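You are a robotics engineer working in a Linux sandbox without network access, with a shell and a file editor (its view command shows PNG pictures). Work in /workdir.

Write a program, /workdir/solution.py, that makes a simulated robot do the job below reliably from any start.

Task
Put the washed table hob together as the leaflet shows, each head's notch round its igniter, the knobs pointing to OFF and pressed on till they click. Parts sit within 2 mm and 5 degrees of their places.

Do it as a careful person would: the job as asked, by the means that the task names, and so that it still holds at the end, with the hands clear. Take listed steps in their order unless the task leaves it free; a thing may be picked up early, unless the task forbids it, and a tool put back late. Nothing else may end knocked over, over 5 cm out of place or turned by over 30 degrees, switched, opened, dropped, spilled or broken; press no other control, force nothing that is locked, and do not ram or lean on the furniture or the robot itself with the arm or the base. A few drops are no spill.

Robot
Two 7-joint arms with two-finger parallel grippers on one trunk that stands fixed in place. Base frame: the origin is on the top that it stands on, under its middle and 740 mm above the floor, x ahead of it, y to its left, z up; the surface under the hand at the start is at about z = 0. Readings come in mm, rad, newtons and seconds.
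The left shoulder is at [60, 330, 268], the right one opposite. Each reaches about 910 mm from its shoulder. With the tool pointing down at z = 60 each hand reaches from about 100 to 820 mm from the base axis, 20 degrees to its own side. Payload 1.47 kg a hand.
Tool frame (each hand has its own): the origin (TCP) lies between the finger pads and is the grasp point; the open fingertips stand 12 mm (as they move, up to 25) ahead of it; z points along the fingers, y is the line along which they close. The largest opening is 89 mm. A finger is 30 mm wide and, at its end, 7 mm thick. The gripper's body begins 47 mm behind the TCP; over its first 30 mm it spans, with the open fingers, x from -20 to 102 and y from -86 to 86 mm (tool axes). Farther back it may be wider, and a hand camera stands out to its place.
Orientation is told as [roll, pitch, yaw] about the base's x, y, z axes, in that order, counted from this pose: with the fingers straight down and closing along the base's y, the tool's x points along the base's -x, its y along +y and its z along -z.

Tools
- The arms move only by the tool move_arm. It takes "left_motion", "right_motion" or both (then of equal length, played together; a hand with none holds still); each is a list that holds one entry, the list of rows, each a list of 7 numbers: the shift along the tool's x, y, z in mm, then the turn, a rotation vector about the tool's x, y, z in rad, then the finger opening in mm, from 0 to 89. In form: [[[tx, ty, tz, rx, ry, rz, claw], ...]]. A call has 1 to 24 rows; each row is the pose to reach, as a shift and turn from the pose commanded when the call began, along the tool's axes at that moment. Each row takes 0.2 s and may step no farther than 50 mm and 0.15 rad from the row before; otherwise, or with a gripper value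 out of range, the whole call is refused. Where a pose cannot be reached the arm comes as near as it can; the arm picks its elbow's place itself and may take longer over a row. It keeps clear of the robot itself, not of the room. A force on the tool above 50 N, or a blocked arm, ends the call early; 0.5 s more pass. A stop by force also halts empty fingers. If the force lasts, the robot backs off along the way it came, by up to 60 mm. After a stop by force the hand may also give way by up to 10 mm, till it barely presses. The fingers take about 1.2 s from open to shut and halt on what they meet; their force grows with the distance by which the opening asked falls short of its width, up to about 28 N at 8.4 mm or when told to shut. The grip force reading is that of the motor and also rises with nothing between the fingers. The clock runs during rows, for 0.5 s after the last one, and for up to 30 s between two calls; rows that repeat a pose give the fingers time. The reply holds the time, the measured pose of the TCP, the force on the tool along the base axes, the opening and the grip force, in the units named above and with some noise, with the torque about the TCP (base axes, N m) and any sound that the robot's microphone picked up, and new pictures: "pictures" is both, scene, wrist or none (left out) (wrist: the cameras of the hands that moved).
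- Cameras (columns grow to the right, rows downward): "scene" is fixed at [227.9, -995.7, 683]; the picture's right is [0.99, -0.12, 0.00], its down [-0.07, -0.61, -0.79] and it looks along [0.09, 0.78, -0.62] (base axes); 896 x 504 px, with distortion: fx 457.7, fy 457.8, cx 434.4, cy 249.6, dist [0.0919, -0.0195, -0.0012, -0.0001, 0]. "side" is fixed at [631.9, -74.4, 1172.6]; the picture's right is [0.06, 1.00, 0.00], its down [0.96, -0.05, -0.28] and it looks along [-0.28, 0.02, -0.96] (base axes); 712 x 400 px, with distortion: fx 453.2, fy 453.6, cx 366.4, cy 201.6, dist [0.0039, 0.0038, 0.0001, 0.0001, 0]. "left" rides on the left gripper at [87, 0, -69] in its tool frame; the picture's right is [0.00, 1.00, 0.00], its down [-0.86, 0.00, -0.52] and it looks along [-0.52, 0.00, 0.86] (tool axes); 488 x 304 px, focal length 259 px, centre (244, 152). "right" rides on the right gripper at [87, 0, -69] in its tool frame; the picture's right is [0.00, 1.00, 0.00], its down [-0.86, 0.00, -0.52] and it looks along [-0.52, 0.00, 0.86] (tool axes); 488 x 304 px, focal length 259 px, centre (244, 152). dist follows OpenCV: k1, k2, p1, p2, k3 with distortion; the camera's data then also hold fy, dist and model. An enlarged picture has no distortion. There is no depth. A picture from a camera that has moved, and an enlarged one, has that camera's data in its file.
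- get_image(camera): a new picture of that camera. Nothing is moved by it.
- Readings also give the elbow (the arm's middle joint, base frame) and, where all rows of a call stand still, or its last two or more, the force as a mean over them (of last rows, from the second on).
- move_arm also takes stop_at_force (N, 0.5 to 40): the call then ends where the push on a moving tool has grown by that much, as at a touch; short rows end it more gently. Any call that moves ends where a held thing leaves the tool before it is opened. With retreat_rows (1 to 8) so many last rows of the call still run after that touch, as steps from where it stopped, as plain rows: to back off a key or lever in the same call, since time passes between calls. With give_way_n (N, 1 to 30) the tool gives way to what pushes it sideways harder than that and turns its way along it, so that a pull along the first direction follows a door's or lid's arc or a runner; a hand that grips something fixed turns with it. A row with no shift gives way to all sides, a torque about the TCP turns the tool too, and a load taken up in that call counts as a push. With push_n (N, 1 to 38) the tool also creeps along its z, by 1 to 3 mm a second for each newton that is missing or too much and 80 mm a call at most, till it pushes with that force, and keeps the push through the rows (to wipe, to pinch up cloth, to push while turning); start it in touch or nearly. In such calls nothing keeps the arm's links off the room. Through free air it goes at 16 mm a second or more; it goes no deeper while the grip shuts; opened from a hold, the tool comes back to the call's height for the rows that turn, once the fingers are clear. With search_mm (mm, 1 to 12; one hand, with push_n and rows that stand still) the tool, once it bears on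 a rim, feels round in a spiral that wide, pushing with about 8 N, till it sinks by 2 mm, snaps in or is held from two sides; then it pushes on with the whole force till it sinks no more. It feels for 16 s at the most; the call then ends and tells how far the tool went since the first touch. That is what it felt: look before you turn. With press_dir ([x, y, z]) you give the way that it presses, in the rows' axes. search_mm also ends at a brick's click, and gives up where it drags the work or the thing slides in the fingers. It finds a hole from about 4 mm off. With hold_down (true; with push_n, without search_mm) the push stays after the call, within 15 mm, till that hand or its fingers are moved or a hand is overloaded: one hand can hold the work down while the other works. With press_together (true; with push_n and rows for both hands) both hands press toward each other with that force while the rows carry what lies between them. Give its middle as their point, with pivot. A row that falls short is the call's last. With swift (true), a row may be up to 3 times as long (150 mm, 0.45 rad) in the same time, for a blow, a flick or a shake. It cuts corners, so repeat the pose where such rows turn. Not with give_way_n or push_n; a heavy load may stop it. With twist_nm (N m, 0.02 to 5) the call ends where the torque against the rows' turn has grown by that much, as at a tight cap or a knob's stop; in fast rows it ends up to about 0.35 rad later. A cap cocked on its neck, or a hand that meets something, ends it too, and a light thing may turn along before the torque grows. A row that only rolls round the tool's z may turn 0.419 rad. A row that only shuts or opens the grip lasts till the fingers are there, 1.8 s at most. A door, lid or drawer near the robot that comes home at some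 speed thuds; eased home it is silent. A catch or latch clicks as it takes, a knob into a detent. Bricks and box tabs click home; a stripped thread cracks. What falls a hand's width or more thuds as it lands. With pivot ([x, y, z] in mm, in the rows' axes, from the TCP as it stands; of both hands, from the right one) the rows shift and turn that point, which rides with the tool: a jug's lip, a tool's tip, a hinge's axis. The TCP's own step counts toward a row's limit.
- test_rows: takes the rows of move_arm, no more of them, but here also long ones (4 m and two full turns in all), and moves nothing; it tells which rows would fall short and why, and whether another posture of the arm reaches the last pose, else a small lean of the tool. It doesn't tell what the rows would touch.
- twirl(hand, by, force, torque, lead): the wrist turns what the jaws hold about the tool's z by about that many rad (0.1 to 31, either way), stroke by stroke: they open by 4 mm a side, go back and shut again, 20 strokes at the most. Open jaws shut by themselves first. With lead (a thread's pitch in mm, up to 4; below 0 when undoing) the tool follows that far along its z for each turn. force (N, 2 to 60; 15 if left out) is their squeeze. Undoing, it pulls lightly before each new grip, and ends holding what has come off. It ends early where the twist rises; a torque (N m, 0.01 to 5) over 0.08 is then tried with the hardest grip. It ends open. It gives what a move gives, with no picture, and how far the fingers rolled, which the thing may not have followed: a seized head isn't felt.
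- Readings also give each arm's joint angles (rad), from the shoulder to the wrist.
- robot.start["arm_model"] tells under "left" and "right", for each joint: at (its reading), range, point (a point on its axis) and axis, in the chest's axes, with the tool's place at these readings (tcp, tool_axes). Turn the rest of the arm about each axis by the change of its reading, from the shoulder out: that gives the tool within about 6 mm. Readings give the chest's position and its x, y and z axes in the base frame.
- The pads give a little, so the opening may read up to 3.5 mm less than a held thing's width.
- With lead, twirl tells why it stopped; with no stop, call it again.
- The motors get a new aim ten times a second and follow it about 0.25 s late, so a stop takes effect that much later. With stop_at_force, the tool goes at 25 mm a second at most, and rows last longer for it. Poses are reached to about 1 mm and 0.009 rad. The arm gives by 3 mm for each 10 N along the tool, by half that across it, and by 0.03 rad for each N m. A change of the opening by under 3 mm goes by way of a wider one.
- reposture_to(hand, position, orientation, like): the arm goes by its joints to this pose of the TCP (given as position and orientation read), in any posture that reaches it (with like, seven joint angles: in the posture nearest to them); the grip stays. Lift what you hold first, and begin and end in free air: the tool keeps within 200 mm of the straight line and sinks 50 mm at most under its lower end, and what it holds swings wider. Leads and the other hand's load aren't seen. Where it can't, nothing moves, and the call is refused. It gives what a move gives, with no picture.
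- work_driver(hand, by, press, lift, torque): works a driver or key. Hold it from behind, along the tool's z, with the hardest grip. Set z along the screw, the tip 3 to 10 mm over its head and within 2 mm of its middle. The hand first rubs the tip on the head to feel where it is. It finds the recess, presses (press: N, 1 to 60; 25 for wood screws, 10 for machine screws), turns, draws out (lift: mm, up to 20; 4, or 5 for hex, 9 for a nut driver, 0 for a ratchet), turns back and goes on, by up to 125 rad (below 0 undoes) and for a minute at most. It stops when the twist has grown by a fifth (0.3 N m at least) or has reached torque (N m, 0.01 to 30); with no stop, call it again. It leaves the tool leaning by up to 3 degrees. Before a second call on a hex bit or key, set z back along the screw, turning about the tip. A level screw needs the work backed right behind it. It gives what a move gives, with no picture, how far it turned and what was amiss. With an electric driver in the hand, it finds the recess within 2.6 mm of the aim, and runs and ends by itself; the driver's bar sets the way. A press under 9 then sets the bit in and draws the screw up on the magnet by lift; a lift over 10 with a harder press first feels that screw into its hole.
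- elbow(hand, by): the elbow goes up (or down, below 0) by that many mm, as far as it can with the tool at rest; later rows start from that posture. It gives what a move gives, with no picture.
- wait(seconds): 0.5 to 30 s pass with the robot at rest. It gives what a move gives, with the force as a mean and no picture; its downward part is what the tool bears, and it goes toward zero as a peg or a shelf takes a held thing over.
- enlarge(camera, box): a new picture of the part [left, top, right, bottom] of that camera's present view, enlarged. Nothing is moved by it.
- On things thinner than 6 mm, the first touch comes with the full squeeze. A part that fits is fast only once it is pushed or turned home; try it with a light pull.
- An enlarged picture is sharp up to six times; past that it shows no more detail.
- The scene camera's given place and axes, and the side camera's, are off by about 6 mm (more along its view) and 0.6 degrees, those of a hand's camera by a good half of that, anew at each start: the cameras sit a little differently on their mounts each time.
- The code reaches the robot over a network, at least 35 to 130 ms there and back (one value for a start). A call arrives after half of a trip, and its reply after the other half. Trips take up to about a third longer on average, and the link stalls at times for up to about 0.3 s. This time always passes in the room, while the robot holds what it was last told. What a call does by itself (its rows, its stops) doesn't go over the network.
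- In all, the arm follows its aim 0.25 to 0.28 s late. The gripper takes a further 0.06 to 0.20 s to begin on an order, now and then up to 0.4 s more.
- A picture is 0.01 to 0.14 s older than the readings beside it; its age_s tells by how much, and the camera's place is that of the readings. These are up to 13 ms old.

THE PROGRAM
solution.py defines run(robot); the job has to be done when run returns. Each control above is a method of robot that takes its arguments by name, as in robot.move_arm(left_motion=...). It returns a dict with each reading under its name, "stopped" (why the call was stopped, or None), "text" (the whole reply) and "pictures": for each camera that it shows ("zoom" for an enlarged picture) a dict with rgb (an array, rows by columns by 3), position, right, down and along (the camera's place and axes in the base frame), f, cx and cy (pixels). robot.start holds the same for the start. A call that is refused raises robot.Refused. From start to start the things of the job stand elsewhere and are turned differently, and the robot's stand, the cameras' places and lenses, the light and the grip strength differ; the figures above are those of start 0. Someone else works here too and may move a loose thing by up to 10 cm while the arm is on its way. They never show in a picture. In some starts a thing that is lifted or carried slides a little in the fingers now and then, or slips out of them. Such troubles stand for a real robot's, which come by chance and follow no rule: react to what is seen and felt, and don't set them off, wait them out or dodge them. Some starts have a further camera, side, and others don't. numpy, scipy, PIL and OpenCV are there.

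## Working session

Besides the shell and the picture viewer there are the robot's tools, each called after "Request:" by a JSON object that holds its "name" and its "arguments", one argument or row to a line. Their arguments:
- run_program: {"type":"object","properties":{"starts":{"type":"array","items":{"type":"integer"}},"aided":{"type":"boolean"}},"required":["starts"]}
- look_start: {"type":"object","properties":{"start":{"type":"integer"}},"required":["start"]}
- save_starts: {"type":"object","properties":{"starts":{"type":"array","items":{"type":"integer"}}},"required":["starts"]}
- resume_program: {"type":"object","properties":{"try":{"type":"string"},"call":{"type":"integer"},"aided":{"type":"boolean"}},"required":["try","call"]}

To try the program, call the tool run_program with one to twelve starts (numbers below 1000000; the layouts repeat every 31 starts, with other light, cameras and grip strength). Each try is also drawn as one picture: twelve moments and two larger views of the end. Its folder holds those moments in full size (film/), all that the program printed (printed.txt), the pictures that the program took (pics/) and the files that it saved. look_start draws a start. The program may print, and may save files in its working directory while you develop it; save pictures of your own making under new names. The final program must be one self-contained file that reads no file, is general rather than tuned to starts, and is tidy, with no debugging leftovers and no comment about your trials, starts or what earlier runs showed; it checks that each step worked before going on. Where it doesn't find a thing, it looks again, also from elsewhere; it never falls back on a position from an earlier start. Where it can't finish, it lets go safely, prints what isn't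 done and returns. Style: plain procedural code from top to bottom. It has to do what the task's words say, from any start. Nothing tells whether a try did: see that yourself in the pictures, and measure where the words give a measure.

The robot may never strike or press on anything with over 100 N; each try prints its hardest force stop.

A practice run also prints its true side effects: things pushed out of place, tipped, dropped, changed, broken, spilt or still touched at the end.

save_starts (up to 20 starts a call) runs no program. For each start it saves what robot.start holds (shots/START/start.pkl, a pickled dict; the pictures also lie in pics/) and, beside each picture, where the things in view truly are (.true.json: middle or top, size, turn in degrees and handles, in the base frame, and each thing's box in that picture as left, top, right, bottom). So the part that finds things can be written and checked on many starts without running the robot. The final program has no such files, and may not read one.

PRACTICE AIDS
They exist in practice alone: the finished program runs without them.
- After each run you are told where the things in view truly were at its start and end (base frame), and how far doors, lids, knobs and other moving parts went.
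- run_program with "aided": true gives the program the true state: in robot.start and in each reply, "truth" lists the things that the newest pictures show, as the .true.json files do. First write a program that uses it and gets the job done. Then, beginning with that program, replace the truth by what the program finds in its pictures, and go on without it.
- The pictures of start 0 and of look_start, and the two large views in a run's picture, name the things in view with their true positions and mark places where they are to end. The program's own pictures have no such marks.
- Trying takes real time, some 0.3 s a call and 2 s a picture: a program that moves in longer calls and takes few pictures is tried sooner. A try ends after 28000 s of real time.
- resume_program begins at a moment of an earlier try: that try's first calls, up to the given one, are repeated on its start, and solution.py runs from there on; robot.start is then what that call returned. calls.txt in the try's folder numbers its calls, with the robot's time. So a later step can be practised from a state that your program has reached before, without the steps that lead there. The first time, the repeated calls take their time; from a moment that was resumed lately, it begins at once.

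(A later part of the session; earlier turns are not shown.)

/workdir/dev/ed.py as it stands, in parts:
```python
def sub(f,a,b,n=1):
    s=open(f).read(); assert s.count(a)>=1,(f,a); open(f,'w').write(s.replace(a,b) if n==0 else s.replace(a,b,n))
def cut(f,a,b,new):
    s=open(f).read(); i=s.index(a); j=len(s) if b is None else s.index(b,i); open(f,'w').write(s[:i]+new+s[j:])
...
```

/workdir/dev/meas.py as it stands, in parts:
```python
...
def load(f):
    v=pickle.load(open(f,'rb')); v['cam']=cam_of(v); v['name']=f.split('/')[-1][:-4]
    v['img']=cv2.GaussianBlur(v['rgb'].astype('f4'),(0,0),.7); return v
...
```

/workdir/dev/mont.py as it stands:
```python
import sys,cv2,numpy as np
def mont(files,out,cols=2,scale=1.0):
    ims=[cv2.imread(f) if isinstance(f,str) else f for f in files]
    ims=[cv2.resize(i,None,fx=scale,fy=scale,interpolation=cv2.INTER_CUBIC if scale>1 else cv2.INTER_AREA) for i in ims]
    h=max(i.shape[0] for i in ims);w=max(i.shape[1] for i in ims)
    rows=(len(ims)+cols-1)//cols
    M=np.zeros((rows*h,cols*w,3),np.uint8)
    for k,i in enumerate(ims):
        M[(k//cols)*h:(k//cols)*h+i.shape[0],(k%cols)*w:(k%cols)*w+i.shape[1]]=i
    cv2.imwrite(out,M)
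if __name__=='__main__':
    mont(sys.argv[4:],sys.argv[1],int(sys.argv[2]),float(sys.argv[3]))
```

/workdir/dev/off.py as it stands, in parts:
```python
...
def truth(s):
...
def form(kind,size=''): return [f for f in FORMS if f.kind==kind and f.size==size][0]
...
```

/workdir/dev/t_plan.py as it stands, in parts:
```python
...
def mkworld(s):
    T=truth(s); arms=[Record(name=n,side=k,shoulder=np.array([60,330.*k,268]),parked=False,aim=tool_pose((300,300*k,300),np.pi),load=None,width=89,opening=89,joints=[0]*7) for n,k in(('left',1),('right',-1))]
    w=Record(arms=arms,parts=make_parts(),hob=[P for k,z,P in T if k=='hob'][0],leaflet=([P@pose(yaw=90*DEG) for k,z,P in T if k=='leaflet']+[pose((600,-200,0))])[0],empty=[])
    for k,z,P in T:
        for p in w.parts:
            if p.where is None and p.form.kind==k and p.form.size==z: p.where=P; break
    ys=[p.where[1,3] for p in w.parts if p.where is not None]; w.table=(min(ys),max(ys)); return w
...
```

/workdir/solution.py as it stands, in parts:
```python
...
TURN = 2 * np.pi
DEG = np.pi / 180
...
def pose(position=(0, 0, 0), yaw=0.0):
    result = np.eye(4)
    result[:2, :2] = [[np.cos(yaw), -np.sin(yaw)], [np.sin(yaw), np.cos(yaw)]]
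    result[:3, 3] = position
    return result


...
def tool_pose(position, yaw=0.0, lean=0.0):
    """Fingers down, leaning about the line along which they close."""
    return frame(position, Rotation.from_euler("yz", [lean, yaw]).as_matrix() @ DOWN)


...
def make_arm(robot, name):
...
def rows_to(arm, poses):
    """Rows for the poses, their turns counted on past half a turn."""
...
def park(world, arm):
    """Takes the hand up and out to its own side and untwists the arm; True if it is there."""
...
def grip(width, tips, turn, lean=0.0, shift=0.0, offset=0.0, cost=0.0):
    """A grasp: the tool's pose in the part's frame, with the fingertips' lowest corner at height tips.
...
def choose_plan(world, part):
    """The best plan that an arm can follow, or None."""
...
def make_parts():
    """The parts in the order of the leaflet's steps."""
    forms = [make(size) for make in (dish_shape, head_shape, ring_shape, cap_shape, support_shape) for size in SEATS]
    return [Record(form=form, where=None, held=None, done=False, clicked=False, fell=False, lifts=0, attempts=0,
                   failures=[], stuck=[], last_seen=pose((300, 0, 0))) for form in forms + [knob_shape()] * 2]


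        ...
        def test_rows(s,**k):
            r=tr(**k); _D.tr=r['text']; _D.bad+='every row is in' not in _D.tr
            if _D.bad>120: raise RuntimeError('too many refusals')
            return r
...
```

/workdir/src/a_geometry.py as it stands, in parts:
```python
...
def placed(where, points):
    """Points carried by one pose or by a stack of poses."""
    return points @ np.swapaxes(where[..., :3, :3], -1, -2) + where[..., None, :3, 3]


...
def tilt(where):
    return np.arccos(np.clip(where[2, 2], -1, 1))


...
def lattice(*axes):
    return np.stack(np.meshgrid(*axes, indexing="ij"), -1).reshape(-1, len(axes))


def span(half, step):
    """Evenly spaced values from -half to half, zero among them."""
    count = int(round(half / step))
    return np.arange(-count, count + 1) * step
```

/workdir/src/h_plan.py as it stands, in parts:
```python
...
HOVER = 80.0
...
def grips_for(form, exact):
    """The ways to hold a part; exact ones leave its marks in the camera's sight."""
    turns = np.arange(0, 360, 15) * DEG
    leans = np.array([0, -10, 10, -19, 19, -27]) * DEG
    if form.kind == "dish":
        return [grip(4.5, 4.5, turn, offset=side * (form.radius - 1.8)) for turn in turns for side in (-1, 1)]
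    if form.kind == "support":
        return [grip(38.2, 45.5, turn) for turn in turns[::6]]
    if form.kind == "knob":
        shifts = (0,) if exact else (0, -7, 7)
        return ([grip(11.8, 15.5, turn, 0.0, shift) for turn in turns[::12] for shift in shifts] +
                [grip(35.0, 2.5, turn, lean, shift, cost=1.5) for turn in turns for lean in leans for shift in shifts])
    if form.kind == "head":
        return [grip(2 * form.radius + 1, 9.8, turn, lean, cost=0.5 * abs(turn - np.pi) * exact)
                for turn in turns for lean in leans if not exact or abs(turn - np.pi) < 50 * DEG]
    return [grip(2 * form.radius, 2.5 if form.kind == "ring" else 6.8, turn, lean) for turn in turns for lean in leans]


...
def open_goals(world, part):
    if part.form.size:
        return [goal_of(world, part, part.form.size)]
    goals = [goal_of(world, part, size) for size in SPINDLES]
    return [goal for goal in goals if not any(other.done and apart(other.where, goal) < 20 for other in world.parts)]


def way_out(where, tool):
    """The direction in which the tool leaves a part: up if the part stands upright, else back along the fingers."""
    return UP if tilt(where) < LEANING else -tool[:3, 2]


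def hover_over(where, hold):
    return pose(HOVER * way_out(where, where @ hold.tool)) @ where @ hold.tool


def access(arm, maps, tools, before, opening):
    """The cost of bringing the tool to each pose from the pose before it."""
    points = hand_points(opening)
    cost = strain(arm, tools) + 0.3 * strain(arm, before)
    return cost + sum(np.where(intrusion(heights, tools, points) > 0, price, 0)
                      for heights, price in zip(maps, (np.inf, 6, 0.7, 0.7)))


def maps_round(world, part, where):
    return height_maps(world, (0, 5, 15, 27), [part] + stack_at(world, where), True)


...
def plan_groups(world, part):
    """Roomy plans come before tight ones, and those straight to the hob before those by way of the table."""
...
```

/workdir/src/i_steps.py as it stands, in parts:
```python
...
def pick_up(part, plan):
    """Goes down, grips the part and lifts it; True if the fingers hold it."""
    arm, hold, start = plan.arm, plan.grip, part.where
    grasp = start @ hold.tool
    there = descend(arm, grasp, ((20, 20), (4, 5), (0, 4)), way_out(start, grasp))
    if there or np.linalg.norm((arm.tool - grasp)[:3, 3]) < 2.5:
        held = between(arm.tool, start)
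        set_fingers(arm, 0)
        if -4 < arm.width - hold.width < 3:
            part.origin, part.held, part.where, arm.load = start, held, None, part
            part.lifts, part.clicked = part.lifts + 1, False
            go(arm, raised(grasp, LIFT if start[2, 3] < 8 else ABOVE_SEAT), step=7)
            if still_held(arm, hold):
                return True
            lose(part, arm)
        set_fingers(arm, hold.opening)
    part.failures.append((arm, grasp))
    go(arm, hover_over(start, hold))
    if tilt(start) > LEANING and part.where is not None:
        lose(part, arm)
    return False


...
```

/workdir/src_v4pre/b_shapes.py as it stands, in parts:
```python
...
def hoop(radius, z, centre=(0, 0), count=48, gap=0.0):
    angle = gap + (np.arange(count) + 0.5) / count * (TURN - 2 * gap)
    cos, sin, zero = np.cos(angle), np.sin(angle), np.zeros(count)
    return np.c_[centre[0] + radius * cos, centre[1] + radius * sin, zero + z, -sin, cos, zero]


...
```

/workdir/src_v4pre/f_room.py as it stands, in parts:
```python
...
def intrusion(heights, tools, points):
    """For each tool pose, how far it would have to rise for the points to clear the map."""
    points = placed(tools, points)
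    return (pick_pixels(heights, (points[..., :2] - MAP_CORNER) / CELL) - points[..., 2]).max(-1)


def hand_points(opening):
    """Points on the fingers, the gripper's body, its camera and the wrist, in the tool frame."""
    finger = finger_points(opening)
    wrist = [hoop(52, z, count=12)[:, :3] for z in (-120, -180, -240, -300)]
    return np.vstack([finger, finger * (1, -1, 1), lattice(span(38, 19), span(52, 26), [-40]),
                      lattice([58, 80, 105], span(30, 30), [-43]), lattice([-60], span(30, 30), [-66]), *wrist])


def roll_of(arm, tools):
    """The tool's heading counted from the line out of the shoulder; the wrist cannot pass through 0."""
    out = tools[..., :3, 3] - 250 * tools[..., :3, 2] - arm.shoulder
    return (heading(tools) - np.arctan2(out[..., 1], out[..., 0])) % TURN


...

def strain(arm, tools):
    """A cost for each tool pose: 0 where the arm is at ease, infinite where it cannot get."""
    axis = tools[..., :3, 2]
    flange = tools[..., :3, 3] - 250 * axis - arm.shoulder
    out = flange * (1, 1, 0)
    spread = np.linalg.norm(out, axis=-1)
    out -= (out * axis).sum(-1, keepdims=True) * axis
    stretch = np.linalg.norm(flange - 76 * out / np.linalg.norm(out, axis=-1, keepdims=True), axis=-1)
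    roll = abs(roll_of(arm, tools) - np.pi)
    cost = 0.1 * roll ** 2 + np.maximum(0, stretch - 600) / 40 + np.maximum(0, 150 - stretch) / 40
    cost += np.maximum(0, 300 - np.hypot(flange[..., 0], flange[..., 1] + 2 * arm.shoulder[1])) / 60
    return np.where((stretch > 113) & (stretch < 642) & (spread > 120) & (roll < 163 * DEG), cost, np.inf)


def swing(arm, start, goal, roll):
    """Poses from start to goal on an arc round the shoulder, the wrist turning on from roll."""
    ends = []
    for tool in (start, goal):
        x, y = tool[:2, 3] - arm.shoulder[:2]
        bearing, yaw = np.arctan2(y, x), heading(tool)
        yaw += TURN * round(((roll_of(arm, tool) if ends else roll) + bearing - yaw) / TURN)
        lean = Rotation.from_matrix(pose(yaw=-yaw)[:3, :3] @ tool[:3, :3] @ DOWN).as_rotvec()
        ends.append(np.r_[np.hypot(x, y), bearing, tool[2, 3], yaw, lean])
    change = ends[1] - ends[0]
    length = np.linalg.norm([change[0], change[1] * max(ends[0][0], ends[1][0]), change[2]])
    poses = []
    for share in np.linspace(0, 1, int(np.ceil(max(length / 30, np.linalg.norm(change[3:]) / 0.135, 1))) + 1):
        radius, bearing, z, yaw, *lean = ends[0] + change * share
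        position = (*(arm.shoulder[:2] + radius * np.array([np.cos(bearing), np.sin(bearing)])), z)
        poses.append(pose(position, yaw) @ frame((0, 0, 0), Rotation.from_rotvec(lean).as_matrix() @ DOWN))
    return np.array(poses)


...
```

```bash
cd /workdir; for r in runs/011_start3 runs/012_start3; do echo $r; tail -3 $r/printed.txt | cut -c1-300; tail -4 $r/log.txt | cut -c1-240; done; cat dev/off.py; cd dev; python3 - <<'EOF'
from off import *
for s in range(31):
    T=truth(s); out=[]
    for k,z,P in T:
        if k in('hob','leaflet'): continue
        d=min(np.hypot(P[0,3]-60,abs(P[1,3])-330),np.hypot(P[0,3],P[1,3])+20)
        if d<185: out.append(f'{z[:1]}{k}({P[0,3]:.0f},{P[1,3]:.0f}) d{d:.0f}')
    print(s,len(T),*out)
EOF
```

```text
runs/011_start3
Not done: large head, small head, large ring, small ring, large cap, small cap, large support, small support, knob, knob.
search:Sdish press:Lhead press:Lhead press:Lhead press:Lhead press:Lhead press:Lhead press:Lhead press:Lhead Lhead:8picks:FAILED
 488.8    ! left (168.8,138.2,96.7 y-142.2 t5.1) w 56.0 F [0.9  1.06 7.01] stopped in row 8 (left hand): it sank and bears again, or is held from two sides; the commanded pose is now th {}
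 488.8   press 9 {'search_mm': 3} moved [-1.4  2.8 -4.2] F [0.9  1.06 7.01]
 492.3   seated s062.pkl q0.77 (170.7,136.0,66.4 y23.4 t8.6) vs guess [-0.4 -0.0 2.8 |-8.3 -5.9 111.6]
 497.8 END search:Sdish press:Lhead press:Lhead press:Lhead press:Lhead press:Lhead press:Lhead press:Lhead press:Lhead Lhead:8picks:FAILED
runs/012_start3
Not done: small dish, large head, small head, large ring, small ring, large cap, small cap, large support, small support, knob, knob.
noroute: noroute: noroute: noroute: noroute: noroute: noroute: noroute: noroute: noroute: noroute:Ldish noroute:Ldish noroute:Ldish noroute:Ldish noroute:Ldish noroute:Ldish noroute:Ldish noroute:Sdish noroute:Sdish noroute:Sdish noroute:Sdish noroute:Sdish noroute:Sdish noroute:Sdish noroute:Sdish 
 419.8    no route left (243.3,162.8,211.5 y138.8 t11.0) (215.0,598.5,360.0 y-120.0 t0.0) every row is in reach
 419.8    no route right (328.6,85.5,181.2 y-10.0 t0.0) (33.0,-638.8,360.0 y85.0 t0.0) right hand would fall short: row 14, 15, 16, 17, 18, 19, 20, 21 (row 14: joint 7 at its end (1 is at the shoulder); short by 29.0 mm and 2.775 rad; anoth
 419.8    no route right (328.6,85.5,181.2 y-10.0 t0.0) (215.0,-598.5,360.0 y120.0 t0.0) right hand would fall short: row 13, 14, 15, 16, 17 (row 13: joint 7 at its end (1 is at the shoulder); short by 24.0 mm and 2.443 rad; another posture
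 419.8 END noroute: noroute: noroute: noroute: noroute: noroute: noroute: noroute: noroute: noroute: noroute:Ldish noroute:Ldish noroute:Ldish noroute:Ldish noroute:Ldish noroute:Ldish noroute:Ldish noroute:Sdish noroute:Sdish noroute:Sdish
import sys,glob,pickle,json,time
sys.path.insert(0,'/workdir/dev')
from mont import mont
src=''.join(open(f).read() for f in sorted(glob.glob('/workdir/src/[a-z]_*.py')))
exec(compile(src,'core','exec'))
def loadv(f,fix=None,tint=np.ones(3)):
    p=pickle.load(open(f,'rb'))
    if 'arm' in p: arm=Record(**p['arm'])
    else: arm=Record(name=p['hand'],tint=tint,mount=p['mount']@(np.eye(4) if fix is None else fix[p['hand']]),calibrated=fix is not None)
    v=make_view(Record(picture=p,arm=arm,tool=p['tool'],width=p['width'])); v.name=f; v.hand=p['hand']; v.width=p['width']; v.tool=p['tool']; v.extra=p.get('extra'); return v
def truth(s):
    T={}
    for f in glob.glob(f'/workdir/shots/{s}/pics/000_*.true.json'):
        for t in json.load(open(f))['things']:
            n=t['name'].split(); kind=n[-1]; size=n[0] if n[0] in('large','small') else ''
            y=t['yaw']*DEG+{'head':-90*DEG,'knob':90*DEG}.get(kind,0); P=pose((*t['centre'][:2],0),y)
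            if kind=='body': P=P@pose((0,-11,0)); kind='hob'
            T[(kind,size,tuple(t['centre']))]=P
    return [(k[0],k[1],P) for k,P in T.items()]
FORMS=[f(s) for f in(dish_shape,head_shape,ring_shape,cap_shape,support_shape) for s in('large','small')]+[knob_shape()]
def form(kind,size=''): return [f for f in FORMS if f.kind==kind and f.size==size][0]
def draw(v,items,scale=2,mask=True):
    im=cv2.resize(np.clip(v.colour,0,255).astype('u1')[:,:,::-1],None,fx=scale,fy=scale,interpolation=cv2.INTER_CUBIC)
    if mask:
        cs,_=cv2.findContours(cv2.resize(v.free,None,fx=scale,fy=scale,interpolation=cv2.INTER_NEAREST),cv2.RETR_LIST,cv2.CHAIN_APPROX_NONE); cv2.drawContours(im,cs,-1,(255,0,255),1)
    for f,P in items:
        E=edges_in_sight(f,P,v)
        for q in project(v,placed(P,E[:,:3])):
            if abs(q).max()<3000: cv2.circle(im,tuple(np.round(((q+.5)*scale-.5)*4).astype(int)),4,(0,255,0),-1,cv2.LINE_AA,2)
    return im
FIX0={h:twist(np.r_[c[:3],np.array(c[3:])/200]) for h,c in dict(left=(-1.03,2.25,-5.22,-0.5,0.96,0.66),right=(-1.55,-2.51,-0.43,0.93,-0.45,-1.51)).items()}
0 14 sdish(210,-299) d153 scap(214,364) d158
1 13 sdish(169,-460) d170 knob(7,114) d134
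2 14 sring(217,-349) d158 scap(187,339) d127
3 14 lhead(140,-87) d185 sring(78,-243) d89
4 14 lring(167,299) d111 sdish(237,-362) d180
5 14 sdish(197,-296) d141 shead(194,340) d134 scap(100,181) d154
6 14 ldish(75,491) d162 sring(105,-38) d132
7 14 scap(155,195) d165
8 14 knob(112,229) d114
9 14 sring(136,-430) d126 scap(50,220) d110
10 14 sdish(226,-409) d184
11 14 ldish(134,497) d183
12 14 sdish(236,-281) d183 sring(119,-409) d99
13 14 scap(14,-137) d158
14 13 sring(160,-402) d123
15 14 sdish(213,-406) d171
16 14 ldish(216,328) d156 knob(126,-223) d126
17 14 scap(87,132) d178
18 14 lhead(215,-376) d162 sdish(141,-210) d145
19 14 lhead(168,-253) d133 lring(113,232) d111 sring(173,-337) d113
20 14 lring(35,161) d171
21 14 sdish(137,88) d183 scap(94,491) d165
22 14 ldish(210,313) d151 lhead(214,-363) d157 sdish(111,-158) d179
23 14 ldish(212,337) d152 sdish(123,-174) d168
24 14 ldish(217,423) d182 sring(230,-290) d175
25 14 scap(95,222) d114
26 14 ldish(188,311) d129 lhead(190,-430) d164 sdish(166,-207) d162 sring(41,-146) d172
27 14 lhead(117,93) d169 lcap(146,-54) d176
28 14 lring(190,392) d144 sdish(75,-171) d160 shead(200,312) d141 knob(201,-285) d148
29 14 sdish(187,-368) d133 sring(79,-457) d128 scap(197,301) d140
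30 14 lhead(-4,-440) d127 lring(216,268) d168 scap(84,186) d146
```

```bash
cd /workdir; cat src/[a-z]_*.py > solution.py; cat >> solution.py <<'EOF'

def run(robot):
    import pickle
    world = Record(arms=[make_arm(robot, "left"), make_arm(robot, "right")], parts=make_parts(), hob=None, leaflet=None, empty=[])
    for arm in world.arms: park(world, arm)
    out=[]
    for arm in world.arms:
        for (x,y,w,tips) in ((78,-243,43,2.5),):
            for lean in (0,-19,-27,-36,-45,-55):
                for yaw in range(-195,0,15):
                    T=pose((x,y,0))@grip(w,tips,yaw*DEG,lean*DEG).tool
                    arm.opening=w+18.
                    t=robot.test_rows(**{arm.name+'_motion':[rows_to(arm,[T])]})['text']
                    out.append((arm.name,x,y,lean,yaw,t))
    pickle.dump(out,open('probe.pkl','wb'))
EOF
```

```text
(no output)
```

Request:
{"name": "run_program", "arguments": {
  "starts": [3]
}}

```text
start 3: the program ran to its end; ended at 30 s after 162 calls; force stops 0; side effects: none; picture: runs/020_start3/film.png
truly, at the start (base frame, mm): table hob body middle [256.0, 119.0, 40.0], turned 1.0 degrees; large spill dish middle [205.0, 446.0, 8.0], turned -36.0 degrees; large burner head middle [140.0, -87.0, 12.0], turned 56.0 degrees; large flame ring middle [379.0, 495.0, 6.0], turned -143.0 degrees; large burner cap middle [316.0, -387.0, 8.0], turned 17.0 degrees; large pan support middle [487.0, -232.0, 28.0], turned -110.0 degrees; small spill dish middle [245.0, -226.0, 8.0], turned 68.0 degrees; small burner head middle [192.0, 572.0, 12.0], turned 0.0 degrees; small flame ring middle [78.0, -243.0, 6.0], turned 110.0 degrees; small burner cap middle [470.0, 334.0, 8.0], turned 17.0 degrees; small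 pan support middle [564.0, 583.0, 28.0], turned -65.0 degrees; hob knob middle [513.0, 422.0, 14.0], turned -12.0 degrees; hob knob middle [540.0, -378.0, 14.0], turned -113.0 degrees; table hob leaflet middle [633.0, 109.0, 133.0], turned -88.0 degrees
truly, at the end (base frame, mm): table hob body middle [256.0, 119.0, 40.0], turned 1.0 degrees; large spill dish middle [205.0, 446.0, 8.0], turned -36.0 degrees; large burner head middle [140.0, -87.0, 12.0], turned 56.0 degrees; large flame ring middle [379.0, 495.0, 6.0], turned -143.0 degrees; large burner cap middle [316.0, -387.0, 8.0], turned 17.0 degrees; large pan support middle [487.0, -232.0, 28.0], turned -110.0 degrees; small spill dish middle [245.0, -226.0, 8.0], turned 68.0 degrees; small burner head middle [192.0, 572.0, 12.0], turned 0.0 degrees; small flame ring middle [78.0, -243.0, 6.0], turned 110.0 degrees; small burner cap middle [470.0, 334.0, 8.0], turned 17.0 degrees; small pan support middle [564.0, 583.0, 28.0], turned -65.0 degrees; hob knob middle [513.0, 422.0, 14.0], turned -12.0 degrees; hob knob middle [540.0, -378.0, 14.0], turned -113.0 degrees
```

```bash
cd /workdir; cat > dev/pr.py <<'EOF'
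import pickle,sys,re,collections
D=pickle.load(open(sys.argv[1],'rb'))
def code(t):
    if 'every row is in' in t: return '#'
    c='B' if "robot's body" in t else 'A' if 'other arm' in t else 'J' if 'joint' in t else 'S' if 'itself' in t else 'R'
    return c+('+' if 'another posture of the arm reaches' in t else '')
G=collections.OrderedDict()
for a,x,y,l,yaw,t in D: G.setdefault((a,x,y,l),[]).append((yaw,code(t)))
print(' '*22,*[f'{y:4d}' for y,_ in next(iter(G.values()))])
for k,v in G.items(): print(f'{k[0][0]} {k[1]:4d},{k[2]:4d} lean{k[3]:4d}  ',*[f'{c:>4s}' for _,c in v])
if len(sys.argv)>2:
    for t,n in collections.Counter(re.sub(r'-?[\d.]+','N',d[-1]) for d in D).most_common(): print(n,t)
EOF
python3 dev/pr.py runs/020_start3/probe.pkl 1
```

```text
                       -195 -180 -165 -150 -135 -120 -105  -90  -75  -60  -45  -30  -15
l   78,-243 lean   0      B    B    B    B    B    B    B    B    B    B    B    B    B
l   78,-243 lean -19      B    B    B    B    B    B   B+   B+    B    B    B    B    B
l   78,-243 lean -27      B    B    B    B    B    B   B+   B+    B    B    B    B    B
l   78,-243 lean -36      B    B    B    B    B    B   B+   B+    B    B    B    B    B
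l   78,-243 lean -45      B    B    B    B    B   B+   B+   B+    B    B    B    B    B
l   78,-243 lean -55      B    B    B    B    B   B+   B+   B+    B    B    B    B    B
r   78,-243 lean   0      B    B    B    B    B    B    B    B    B    B    B    B    B
r   78,-243 lean -19      B    B    B    B    B    B   B+   B+    B    B    B    B    B
r   78,-243 lean -27      B    B    B    B    B    B   B+   B+    B    B    B    B    B
r   78,-243 lean -36      B    B    B    B    B    B   B+   B+    B    B    B    B    B
r   78,-243 lean -45      B    B    B    B    B    B   B+   B+    B    B    B    B    B
r   78,-243 lean -55      B    B    B    B    B   B+   B+   B+    B    B    B    B    B
54 left hand would fall short: row N (row N: the arm would meet the robot's body; short by N mm and N rad; no clear posture reaches the last pose from here)
54 right hand would fall short: row N (row N: the arm would meet the robot's body; short by N mm and N rad; no clear posture reaches the last pose from here)
13 right hand would fall short: row N (row N: the arm would meet the robot's body; short by N mm and N rad; no clear posture reaches the last pose from here; it does with the tool turned by [N, N, N] rad about the base axes)
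12 left hand would fall short: row N (row N: the arm would meet the robot's body; short by N mm and N rad; no clear posture reaches the last pose from here; it does with the tool turned by [N, N, N] rad about the base axes)
12 left hand would fall short: row N (row N: the arm would meet the robot's body; short by N mm and N rad; another posture of the arm reaches the last pose)
11 right hand would fall short: row N (row N: the arm would meet the robot's body; short by N mm and N rad; another posture of the arm reaches the last pose)
```

```bash
cd /workdir; cat src/[a-z]_*.py > solution.py; cat >> solution.py <<'EOF'

def run(robot):
    import pickle
    world = Record(arms=[make_arm(robot, "left"), make_arm(robot, "right")], parts=make_parts(), hob=None, leaflet=None, empty=[])
    for arm in world.arms: park(world, arm)
    L,R=world.arms; out=[]
    def ok(arm,T):
        t=robot.test_rows(**{arm.name+'_motion':[rows_to(arm,[T])]})['text']
        return 'every row is in' in t or 'another posture of the arm reaches' in t, t
    def bis(arm,c,b,z,yaw,lean,op=60.):
        arm.opening=op; lo,hi=20.,276.; last=''
        for _ in range(7):
            m=(lo+hi)/2; T=tool_pose((c[0]+m*np.cos(b*DEG),c[1]+m*np.sin(b*DEG),z),(b+180+yaw)*DEG,lean*DEG)
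            g,t=ok(arm,T)
            if g: hi=m
            else: lo=m; last=t
        out.append((arm.name,c,b,z,yaw,lean,op,hi,last))
    for arm in (L,R):
        for z in (30,70,110,190):
            for yaw,lean in ((0,0),(45,0),(90,0),(180,0),(0,-27),(45,-27),(90,-27),(0,-45)):
                bis(arm,(60,-330),60,z,yaw,lean)
    for z in (30,110,190,300):
        for yaw,lean in ((0,0),(90,0),(180,0),(0,-27)):
            bis(R,(0,0),0,z,yaw,lean); bis(R,(0,0),-60,z,yaw,lean)
    for op in (10.,89.):
        bis(L,(60,-330),60,30,90,0,op); bis(L,(60,-330),60,30,0,-45,op)
    pickle.dump(out,open('probe.pkl','wb'))
EOF
```

```text
(no output)
```

Request:
{"name": "run_program", "arguments": {
  "starts": [3]
}}

```text
start 3: the program ran to its end; ended at 75 s after 706 calls; force stops 0; side effects: none; picture: runs/021_start3/film.png
truly, at the start (base frame, mm): table hob body middle [256.0, 119.0, 40.0], turned 1.0 degrees; large spill dish middle [205.0, 446.0, 8.0], turned -36.0 degrees; large burner head middle [140.0, -87.0, 12.0], turned 56.0 degrees; large flame ring middle [379.0, 495.0, 6.0], turned -143.0 degrees; large burner cap middle [316.0, -387.0, 8.0], turned 17.0 degrees; large pan support middle [487.0, -232.0, 28.0], turned -110.0 degrees; small spill dish middle [245.0, -226.0, 8.0], turned 68.0 degrees; small burner head middle [192.0, 572.0, 12.0], turned 0.0 degrees; small flame ring middle [78.0, -243.0, 6.0], turned 110.0 degrees; small burner cap middle [470.0, 334.0, 8.0], turned 17.0 degrees; small pan support middle [564.0, 583.0, 28.0], turned -65.0 degrees; hob knob middle [513.0, 422.0, 14.0], turned -12.0 degrees; hob knob middle [540.0, -378.0, 14.0], turned -113.0 degrees; table hob leaflet middle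 [633.0, 109.0, 133.0], turned -88.0 degrees
truly, at the end (base frame, mm): table hob body middle [256.0, 119.0, 40.0], turned 1.0 degrees; large spill dish middle [205.0, 446.0, 8.0], turned -36.0 degrees; large burner head middle [140.0, -87.0, 12.0], turned 56.0 degrees; large flame ring middle [379.0, 495.0, 6.0], turned -143.0 degrees; large burner cap middle [316.0, -387.0, 8.0], turned 17.0 degrees; large pan support middle [487.0, -232.0, 28.0], turned -110.0 degrees; small spill dish middle [245.0, -226.0, 8.0], turned 68.0 degrees; small burner head middle [192.0, 572.0, 12.0], turned 0.0 degrees; small flame ring middle [78.0, -243.0, 6.0], turned 110.0 degrees; small burner cap middle [470.0, 334.0, 8.0], turned 17.0 degrees; small pan support middle [564.0, 583.0, 28.0], turned -65.0 degrees; hob knob middle [513.0, 422.0, 14.0], turned -12.0 degrees; hob knob middle [540.0, -378.0, 14.0], turned -113.0 degrees
```

```bash
cd /workdir; python3 - <<'EOF'
import pickle,collections
D=pickle.load(open('runs/021_start3/probe.pkl','rb'))
G=collections.OrderedDict()
for a,c,b,z,yaw,lean,op,d,t in D:
    k='B' if "robot's body" in t else 'A' if 'other arm' in t else 'J' if 'joint' in t else 'S' if 'itself' in t else 'R'
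    G.setdefault((a,c,b,op,z),[]).append(f'y{yaw}/l{lean}:{d:.0f}{k}')
for k,v in G.items(): print(k,*v)
EOF
```

```text
('left', (60, -330), 60, 60.0, 30) y0/l0:176B y45/l0:178B y90/l0:176B y180/l0:178B y0/l-27:86B y45/l-27:110B y90/l-27:148B y0/l-45:88B
('left', (60, -330), 60, 60.0, 70) y0/l0:186B y45/l0:186B y90/l0:186B y180/l0:186B y0/l-27:88B y45/l-27:114B y90/l-27:146B y0/l-45:90B
('left', (60, -330), 60, 60.0, 110) y0/l0:186B y45/l0:186B y90/l0:186B y180/l0:186B y0/l-27:108B y45/l-27:110B y90/l-27:150B y0/l-45:74B
('left', (60, -330), 60, 60.0, 190) y0/l0:200B y45/l0:196B y90/l0:206B y180/l0:242B y0/l-27:152B y45/l-27:156B y90/l-27:188B y0/l-45:120B
('right', (60, -330), 60, 60.0, 30) y0/l0:122B y45/l0:114B y90/l0:160B y180/l0:174B y0/l-27:86B y45/l-27:110B y90/l-27:150B y0/l-45:88B
('right', (60, -330), 60, 60.0, 70) y0/l0:122B y45/l0:114B y90/l0:152B y180/l0:174B y0/l-27:88B y45/l-27:116B y90/l-27:146B y0/l-45:88B
('right', (60, -330), 60, 60.0, 110) y0/l0:118B y45/l0:114B y90/l0:154B y180/l0:174B y0/l-27:80B y45/l-27:110B y90/l-27:144B y0/l-45:74B
('right', (60, -330), 60, 60.0, 190) y0/l0:124B y45/l0:124B y90/l0:152B y180/l0:178B y0/l-27:78B y45/l-27:116B y90/l-27:144B y0/l-45:74B
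('right', (0, 0), 0, 60.0, 30) y0/l0:72B y90/l0:118B y180/l0:124B y0/l-27:50B
('right', (0, 0), -60, 60.0, 30) y0/l0:74B y90/l0:118B y180/l0:130B y0/l-27:48B
('right', (0, 0), 0, 60.0, 110) y0/l0:52B y90/l0:86B y180/l0:104B y0/l-27:22R
('right', (0, 0), -60, 60.0, 110) y0/l0:62B y90/l0:92B y180/l0:114B y0/l-27:22R
('right', (0, 0), 0, 60.0, 190) y0/l0:32B y90/l0:66B y180/l0:82B y0/l-27:22R
('right', (0, 0), -60, 60.0, 190) y0/l0:22R y90/l0:62B y180/l0:30B y0/l-27:22R
('right', (0, 0), 0, 60.0, 300) y0/l0:22R y90/l0:38B y180/l0:54B y0/l-27:22R
('right', (0, 0), -60, 60.0, 300) y0/l0:22R y90/l0:22R y180/l0:22R y0/l-27:22R
('left', (60, -330), 60, 10.0, 30) y90/l0:176B y0/l-45:88B
('left', (60, -330), 60, 89.0, 30) y90/l0:176B y0/l-45:88B
```

```bash
cd /workdir/dev; cat > t_guard.py <<'EOF'
from off import *
import collections
D=pickle.load(open('../runs/021_start3/probe.pkl','rb'))
sets=dict(box=lattice([-20,20,60,102],span(86,21.5),[-47,-77]),tips=lattice(span(15,15),span(44,22),[10]),wrist=np.vstack([hoop(45,z,count=12)[:,:3] for z in(-120,-180,-240)]),flange=np.array([[0,0,-250.]]))
for a,c,b,z,yaw,lean,op,d,t in D:
    if op!=60 or z==70 or (c==(0,0) and (b or z>110)) or (a=='left' and lean and z<190): continue
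    T=tool_pose((c[0]+d*np.cos(b*DEG),c[1]+d*np.sin(b*DEG),z),(b+180+yaw)*DEG,lean*DEG)
    print(a[0],c,'z',z,'yaw',yaw,'lean',lean,'d',d,*[f'{k} {np.hypot(*(placed(T,P)[:,:2]-c).T).min():.0f}' for k,P in sets.items()])
EOF
python3 t_guard.py
```

```text
l (60, -330) z 30 yaw 0 lean 0 d 176.0 box 156 tips 161 wrist 133 flange 176
l (60, -330) z 30 yaw 45 lean 0 d 178.0 box 113 tips 138 wrist 133 flange 178
l (60, -330) z 30 yaw 90 lean 0 d 176.0 box 92 tips 132 wrist 133 flange 176
l (60, -330) z 30 yaw 180 lean 0 d 178.0 box 76 tips 163 wrist 135 flange 178
l (60, -330) z 110 yaw 0 lean 0 d 186.0 box 166 tips 171 wrist 143 flange 186
l (60, -330) z 110 yaw 45 lean 0 d 186.0 box 120 tips 146 wrist 141 flange 186
l (60, -330) z 110 yaw 90 lean 0 d 186.0 box 102 tips 142 wrist 143 flange 186
l (60, -330) z 110 yaw 180 lean 0 d 186.0 box 84 tips 171 wrist 143 flange 186
l (60, -330) z 190 yaw 0 lean 0 d 200.0 box 180 tips 185 wrist 157 flange 200
l (60, -330) z 190 yaw 45 lean 0 d 196.0 box 130 tips 156 wrist 151 flange 196
l (60, -330) z 190 yaw 90 lean 0 d 206.0 box 122 tips 162 wrist 163 flange 206
l (60, -330) z 190 yaw 180 lean 0 d 242.0 box 140 tips 227 wrist 199 flange 242
l (60, -330) z 190 yaw 0 lean -27 d 152.0 box 156 tips 134 wrist 168 flange 265
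l (60, -330) z 190 yaw 45 lean -27 d 156.0 box 116 tips 114 wrist 157 flange 250
l (60, -330) z 190 yaw 90 lean -27 d 188.0 box 102 tips 144 wrist 151 flange 220
l (60, -330) z 190 yaw 0 lean -45 d 120.0 box 139 tips 102 wrist 175 flange 297
r (60, -330) z 30 yaw 0 lean 0 d 122.0 box 102 tips 107 wrist 79 flange 122
r (60, -330) z 30 yaw 45 lean 0 d 114.0 box 61 tips 75 wrist 69 flange 114
r (60, -330) z 30 yaw 90 lean 0 d 160.0 box 77 tips 116 wrist 117 flange 160
r (60, -330) z 30 yaw 180 lean 0 d 174.0 box 72 tips 159 wrist 131 flange 174
r (60, -330) z 30 yaw 0 lean -27 d 86.0 box 90 tips 68 wrist 102 flange 199
r (60, -330) z 30 yaw 45 lean -27 d 110.0 box 82 tips 69 wrist 114 flange 206
r (60, -330) z 30 yaw 90 lean -27 d 150.0 box 64 tips 106 wrist 115 flange 188
r (60, -330) z 30 yaw 0 lean -45 d 88.0 box 107 tips 70 wrist 143 flange 265
r (60, -330) z 110 yaw 0 lean 0 d 118.0 box 98 tips 103 wrist 75 flange 118
r (60, -330) z 110 yaw 45 lean 0 d 114.0 box 61 tips 75 wrist 69 flange 114
r (60, -330) z 110 yaw 90 lean 0 d 154.0 box 71 tips 110 wrist 111 flange 154
r (60, -330) z 110 yaw 180 lean 0 d 174.0 box 72 tips 159 wrist 131 flange 174
r (60, -330) z 110 yaw 0 lean -27 d 80.0 box 84 tips 62 wrist 96 flange 193
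r (60, -330) z 110 yaw 45 lean -27 d 110.0 box 82 tips 69 wrist 114 flange 206
r (60, -330) z 110 yaw 90 lean -27 d 144.0 box 58 tips 100 wrist 110 flange 183
r (60, -330) z 110 yaw 0 lean -45 d 74.0 box 93 tips 56 wrist 129 flange 251
r (60, -330) z 190 yaw 0 lean 0 d 124.0 box 104 tips 109 wrist 81 flange 124
r (60, -330) z 190 yaw 45 lean 0 d 124.0 box 68 tips 85 wrist 79 flange 124
r (60, -330) z 190 yaw 90 lean 0 d 152.0 box 69 tips 108 wrist 109 flange 152
r (60, -330) z 190 yaw 180 lean 0 d 178.0 box 76 tips 163 wrist 135 flange 178
r (60, -330) z 190 yaw 0 lean -27 d 78.0 box 82 tips 60 wrist 94 flange 191
r (60, -330) z 190 yaw 45 lean -27 d 116.0 box 86 tips 75 wrist 119 flange 212
r (60, -330) z 190 yaw 90 lean -27 d 144.0 box 58 tips 100 wrist 110 flange 183
r (60, -330) z 190 yaw 0 lean -45 d 74.0 box 93 tips 56 wrist 129 flange 251
r (0, 0) z 30 yaw 0 lean 0 d 72.0 box 52 tips 57 wrist 31 flange 72
r (0, 0) z 30 yaw 90 lean 0 d 118.0 box 38 tips 74 wrist 75 flange 118
r (0, 0) z 30 yaw 180 lean 0 d 124.0 box 22 tips 109 wrist 81 flange 124
r (0, 0) z 30 yaw 0 lean -27 d 50.0 box 54 tips 32 wrist 67 flange 163
r (0, 0) z 110 yaw 0 lean 0 d 52.0 box 32 tips 37 wrist 14 flange 52
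r (0, 0) z 110 yaw 90 lean 0 d 86.0 box 20 tips 42 wrist 44 flange 86
r (0, 0) z 110 yaw 180 lean 0 d 104.0 box 2 tips 89 wrist 62 flange 104
r (0, 0) z 110 yaw 0 lean -27 d 22.0 box 26 tips 4 wrist 40 flange 135
```

```bash
cd /workdir; cp -r src src_v5; python3 - <<'EOF'
exec(open('/workdir/dev/ed.py').read()); T='/workdir/src/g_tumbled.py'
cut(F,'def strain(arm, tools):','def swing(','''def column_gap(arm, tools):
    """For each tool pose, how near the hand comes to the axis of either arm's column."""
    points = placed(tools, np.vstack([lattice([-20, 40, 102], span(86, 43), [-47, -77]),
                                      lattice(span(15, 15), span(44, 44), [10]), hoop(45, -180, count=8)[:, :3]]))
    return np.hypot(points[..., 0] - arm.shoulder[0], abs(points[..., 1]) - abs(arm.shoulder[1])).min(-1)


def strain(arm, tools):
    """A cost for each tool pose: 0 where the arm is at ease, infinite where it cannot get."""
    axis = tools[..., :3, 2]
    flange = tools[..., :3, 3] - 250 * axis - arm.shoulder
    out = flange * (1, 1, 0)
    spread = np.linalg.norm(out, axis=-1)
    out -= (out * axis).sum(-1, keepdims=True) * axis
    stretch = np.linalg.norm(flange - 76 * out / np.linalg.norm(out, axis=-1, keepdims=True), axis=-1)
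    roll, gap = abs(roll_of(arm, tools) - np.pi), column_gap(arm, tools)
    neighbour = np.hypot(flange[..., 0], flange[..., 1] + 2 * arm.shoulder[1])
    cost = 0.1 * roll ** 2 + np.maximum(0, stretch - 600) / 40 + np.maximum(0, 150 - stretch) / 40
    cost += np.maximum(0, 300 - neighbour) / 60 + np.maximum(0, 88 - gap) / 10
    possible = (stretch > 113) & (stretch < 642) & (spread > 120) & (roll < 163 * DEG) & (gap > 64) & (neighbour > 180)
    return np.where(possible, cost, np.inf)


''')
cut(F,'    change = ends[1] - ends[0]','        position = (*(arm.shoulder','''    change, (first, last) = ends[1] - ends[0], (end[0] for end in ends)
    length = np.linalg.norm([change[0], change[1] * max(first, last, 190), change[2]])
    count, poses = int(np.ceil(max(length / 30, np.linalg.norm(change[3:]) / 0.135, 1))), []
    for k in range(count + 1):
        radius, bearing, z, yaw, *lean = ends[0] + change * k / count
        radius = max(radius, min(190, first + 25 * k, last + 25 * (count - k)))
''')
sub(F,'"""Poses from start to goal on an arc round the shoulder, the wrist turning on from roll."""','"""Poses from start to goal on an arc well clear of the shoulder, the wrist turning on from roll."""')
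sub(H,'np.array([0, -10, 10, -19, 19, -27]) * DEG','np.array([0, -10, 10, -19, 19, -27, -36, -45]) * DEG')
sub(H,'''        return [grip(4.5, 4.5, turn, offset=side * (form.radius - 1.8)) for turn in turns for side in (-1, 1)]
''','''        return [grip(4.5, 4.5, turn, lean, offset=side * (form.radius - 1.8), cost=-6 * lean)
                for turn in turns for side in (-1, 1) for lean in leans[leans <= 0]]
''')
cut(H,'def way_out(where, tool):','def maps_round(','''def hover_over(where, hold):
    """The tool's pose from which it goes along its fingers to the grasp."""
    return where @ hold.tool @ pose((0, 0, -HOVER))


def access(arm, maps, tools, before, opening):
    """The cost of bringing the tool to each pose from the pose before it."""
    points = hand_points(opening)
    cost = strain(arm, tools) + 0.3 * strain(arm, before) + np.where(intrusion(maps[1], before, points) > 0, np.inf, 0)
    return cost + sum(np.where(intrusion(heights, tools, points) > 0, price, 0)
                      for heights, price in zip(maps, (np.inf, 6, 0.7, 0.7)))


''')
sub(I,'way_out(start, grasp))','-grasp[:3, 2])')
EOF
grep -n way_out src/*; sed -i 's/np.where(intrusion(maps\[1\], before/np.where(intrusion(maps[0], before/' src/h_plan.py
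cd dev; cat > t_cover.py <<'EOF'
from t_plan import *
if __name__=='__main__':
  for s in (map(int,sys.argv[1:]) if sys.argv[1:] else range(31)):
    w=mkworld(s); out=[]; t=time.time()
    for p in w.parts:
        if p.where is None: continue
        for leg in range(3):
            pl=next((q for g in plan_groups(w,p) for q in g),None)
            nm=p.form.size[:1].upper()+p.form.kind
            if pl is None: out.append(f'NOPLAN {nm} {p.where[:2,3]}'); p.where=open_goals(w,p)[0]; break
            a=pl.arm; G=p.where@pl.grip.tool; lean=(np.pi-tilt(G))/DEG
            if pl.purpose!='seat' or lean>20 or pl.cost>4 or (lean>1 and p.form.kind=='dish'): out.append(f"{'' if pl.purpose=='seat' else 'RELAY '}{nm}{p.where[:2,3].astype(int).tolist()} {a.name[0]} lean{lean:.0f} c{pl.cost:.1f};")
            p.where=pl.goal
            if pl.purpose=='seat': break
        p.done=True
    print(s,f'{time.time()-t:.0f}s',*out,flush=True)
EOF
(python3 t_cover.py $(seq 0 15) > /tmp/c1 &  python3 t_cover.py $(seq 16 30) > /tmp/c2; wait); cat /tmp/c1 /tmp/c2
```

```text
0 8s
1 9s RELAY Shead[481, -153] l lean10 c3.2;
2 7s
3 6s Sring[78, -243] r lean27 c3.7;
4 6s Lring[167, 299] l lean27 c1.5;
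5 10s RELAY Shead[194, 340] l lean36 c4.1;
6 9s Sring[105, -38] l lean36 c2.2;
7 8s RELAY Shead[624, 22] r lean19 c2.1;
8 7s knob[112, 229] l lean27 c4.5;
9 6s Scap[50, 220] l lean27 c1.7;
10 6s Lhead[543, -477] r lean10 c4.5;
11 6s
12 7s Sring[119, -409] r lean36 c2.1;
13 8s knob[517, -280] r lean0 c4.8;
14 8s
15 8s Shead[544, 295] r lean27 c4.0; knob[688, 122] l lean27 c4.8; knob[637, -416] r lean27 c4.1;
16 6s knob[126, -223] r lean19 c4.3;
17 8s
18 7s Lhead[215, -376] r lean19 c6.1;
19 7s Lring[113, 232] l lean27 c2.2; Sring[173, -337] r lean27 c1.4;
20 7s Shead[612, 340] l lean19 c5.3; knob[639, -204] r lean10 c4.1;
21 8s knob[691, -103] l lean36 c5.7;
22 7s
23 6s
24 7s
25 7s Shead[621, 69] r lean0 c4.0; Scap[95, 222] l lean27 c1.9;
26 6s Ldish[188, 311] l lean10 c3.1;
27 6s
28 6s RELAY Shead[200, 312] l lean19 c2.3; knob[567, 320] l lean10 c4.6;
29 7s Sdish[187, -368] r lean10 c3.7;
30 6s Lhead[-4, -440] r lean27 c2.5;
```

```bash
cd /workdir; cat src/[a-z]_*.py > solution.py; cat > dev/probe_cover.py <<'EOF'

def run(robot):
    import pickle
    world = Record(arms=[make_arm(robot, "left"), make_arm(robot, "right")], parts=make_parts(), hob=pose((333,50,0),-90*DEG), leaflet=pose((660,50,0)), empty=[], table=(-650,650))
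    for arm in world.arms: park(world, arm)
    out=[]; texts=[]; tr=robot.test_rows
    class R:
        def __getattr__(s,k): return getattr(robot,k)
        def test_rows(s,**k):
            r=tr(**k); texts.append(r['text']); return r
    for arm in world.arms: arm.robot=R()
    rng=np.random.default_rng(0)
    for idx,ds in ((5,(89,105)),(2,(96,125)),(10,(86,110)),(1,(120,)),(0,(130,))):
        part=world.parts[idx]; r=part.form.radius
        spots=[(60+d*np.cos(b*DEG),-330+d*np.sin(b*DEG)) for d in ds for b in (-135,-90,-45,0,45,90,135)]
        spots+=[((58+r)*np.cos(b*DEG),(58+r)*np.sin(b*DEG)) for b in (-90,-45)]+[(78+r,0)]
        for x,y in spots:
            part.where=pose((x,y,0),rng.uniform(0,TURN)); del texts[:]
            plan=choose_plan(world,part); bad=[t for t in texts if 'every row is in' not in t]
            line=f'{part.form.size[:1]}{part.form.kind} ({x:.0f},{y:.0f}) '+('NONE' if plan is None else f'{plan.arm.name[0]} {plan.purpose} lean{180-tilt(part.where@plan.grip.tool)/DEG:.0f} c{plan.cost:.1f}')+f' refused {len(bad)} '+(bad[0][:110] if bad else '')
            out.append(line); open('cover.txt','w').write('\n'.join(out))
        part.where=None
EOF
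cat dev/probe_cover.py >> solution.py
```

```text
(no output)
```

Request:
{"name": "run_program", "arguments": {
  "starts": [3]
}}

```text
start 3: the program ran to its end; ended at 430 s after 104 calls; force stops 0; side effects: none; picture: runs/022_start3/film.png
truly, at the start (base frame, mm): table hob body middle [256.0, 119.0, 40.0], turned 1.0 degrees; large spill dish middle [205.0, 446.0, 8.0], turned -36.0 degrees; large burner head middle [140.0, -87.0, 12.0], turned 56.0 degrees; large flame ring middle [379.0, 495.0, 6.0], turned -143.0 degrees; large burner cap middle [316.0, -387.0, 8.0], turned 17.0 degrees; large pan support middle [487.0, -232.0, 28.0], turned -110.0 degrees; small spill dish middle [245.0, -226.0, 8.0], turned 68.0 degrees; small burner head middle [192.0, 572.0, 12.0], turned 0.0 degrees; small flame ring middle [78.0, -243.0, 6.0], turned 110.0 degrees; small burner cap middle [470.0, 334.0, 8.0], turned 17.0 degrees; small pan support middle [564.0, 583.0, 28.0], turned -65.0 degrees; hob knob middle [513.0, 422.0, 14.0], turned -12.0 degrees; hob knob middle [540.0, -378.0, 14.0], turned -113.0 degrees; table hob leaflet middle [633.0, 109.0, 133.0], turned -88.0 degrees
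truly, at the end (base frame, mm): table hob body middle [256.0, 119.0, 40.0], turned 1.0 degrees; large spill dish middle [205.0, 446.0, 8.0], turned -36.0 degrees; large burner head middle [140.0, -87.0, 12.0], turned 56.0 degrees; large flame ring middle [379.0, 495.0, 6.0], turned -143.0 degrees; large burner cap middle [316.0, -387.0, 8.0], turned 17.0 degrees; large pan support middle [487.0, -232.0, 28.0], turned -110.0 degrees; small spill dish middle [245.0, -226.0, 8.0], turned 68.0 degrees; small burner head middle [192.0, 572.0, 12.0], turned 0.0 degrees; small flame ring middle [78.0, -243.0, 6.0], turned 110.0 degrees; small burner cap middle [470.0, 334.0, 8.0], turned 17.0 degrees; small pan support middle [564.0, 583.0, 28.0], turned -65.0 degrees; hob knob middle [513.0, 422.0, 14.0], turned -12.0 degrees; hob knob middle [540.0, -378.0, 14.0], turned -113.0 degrees
```

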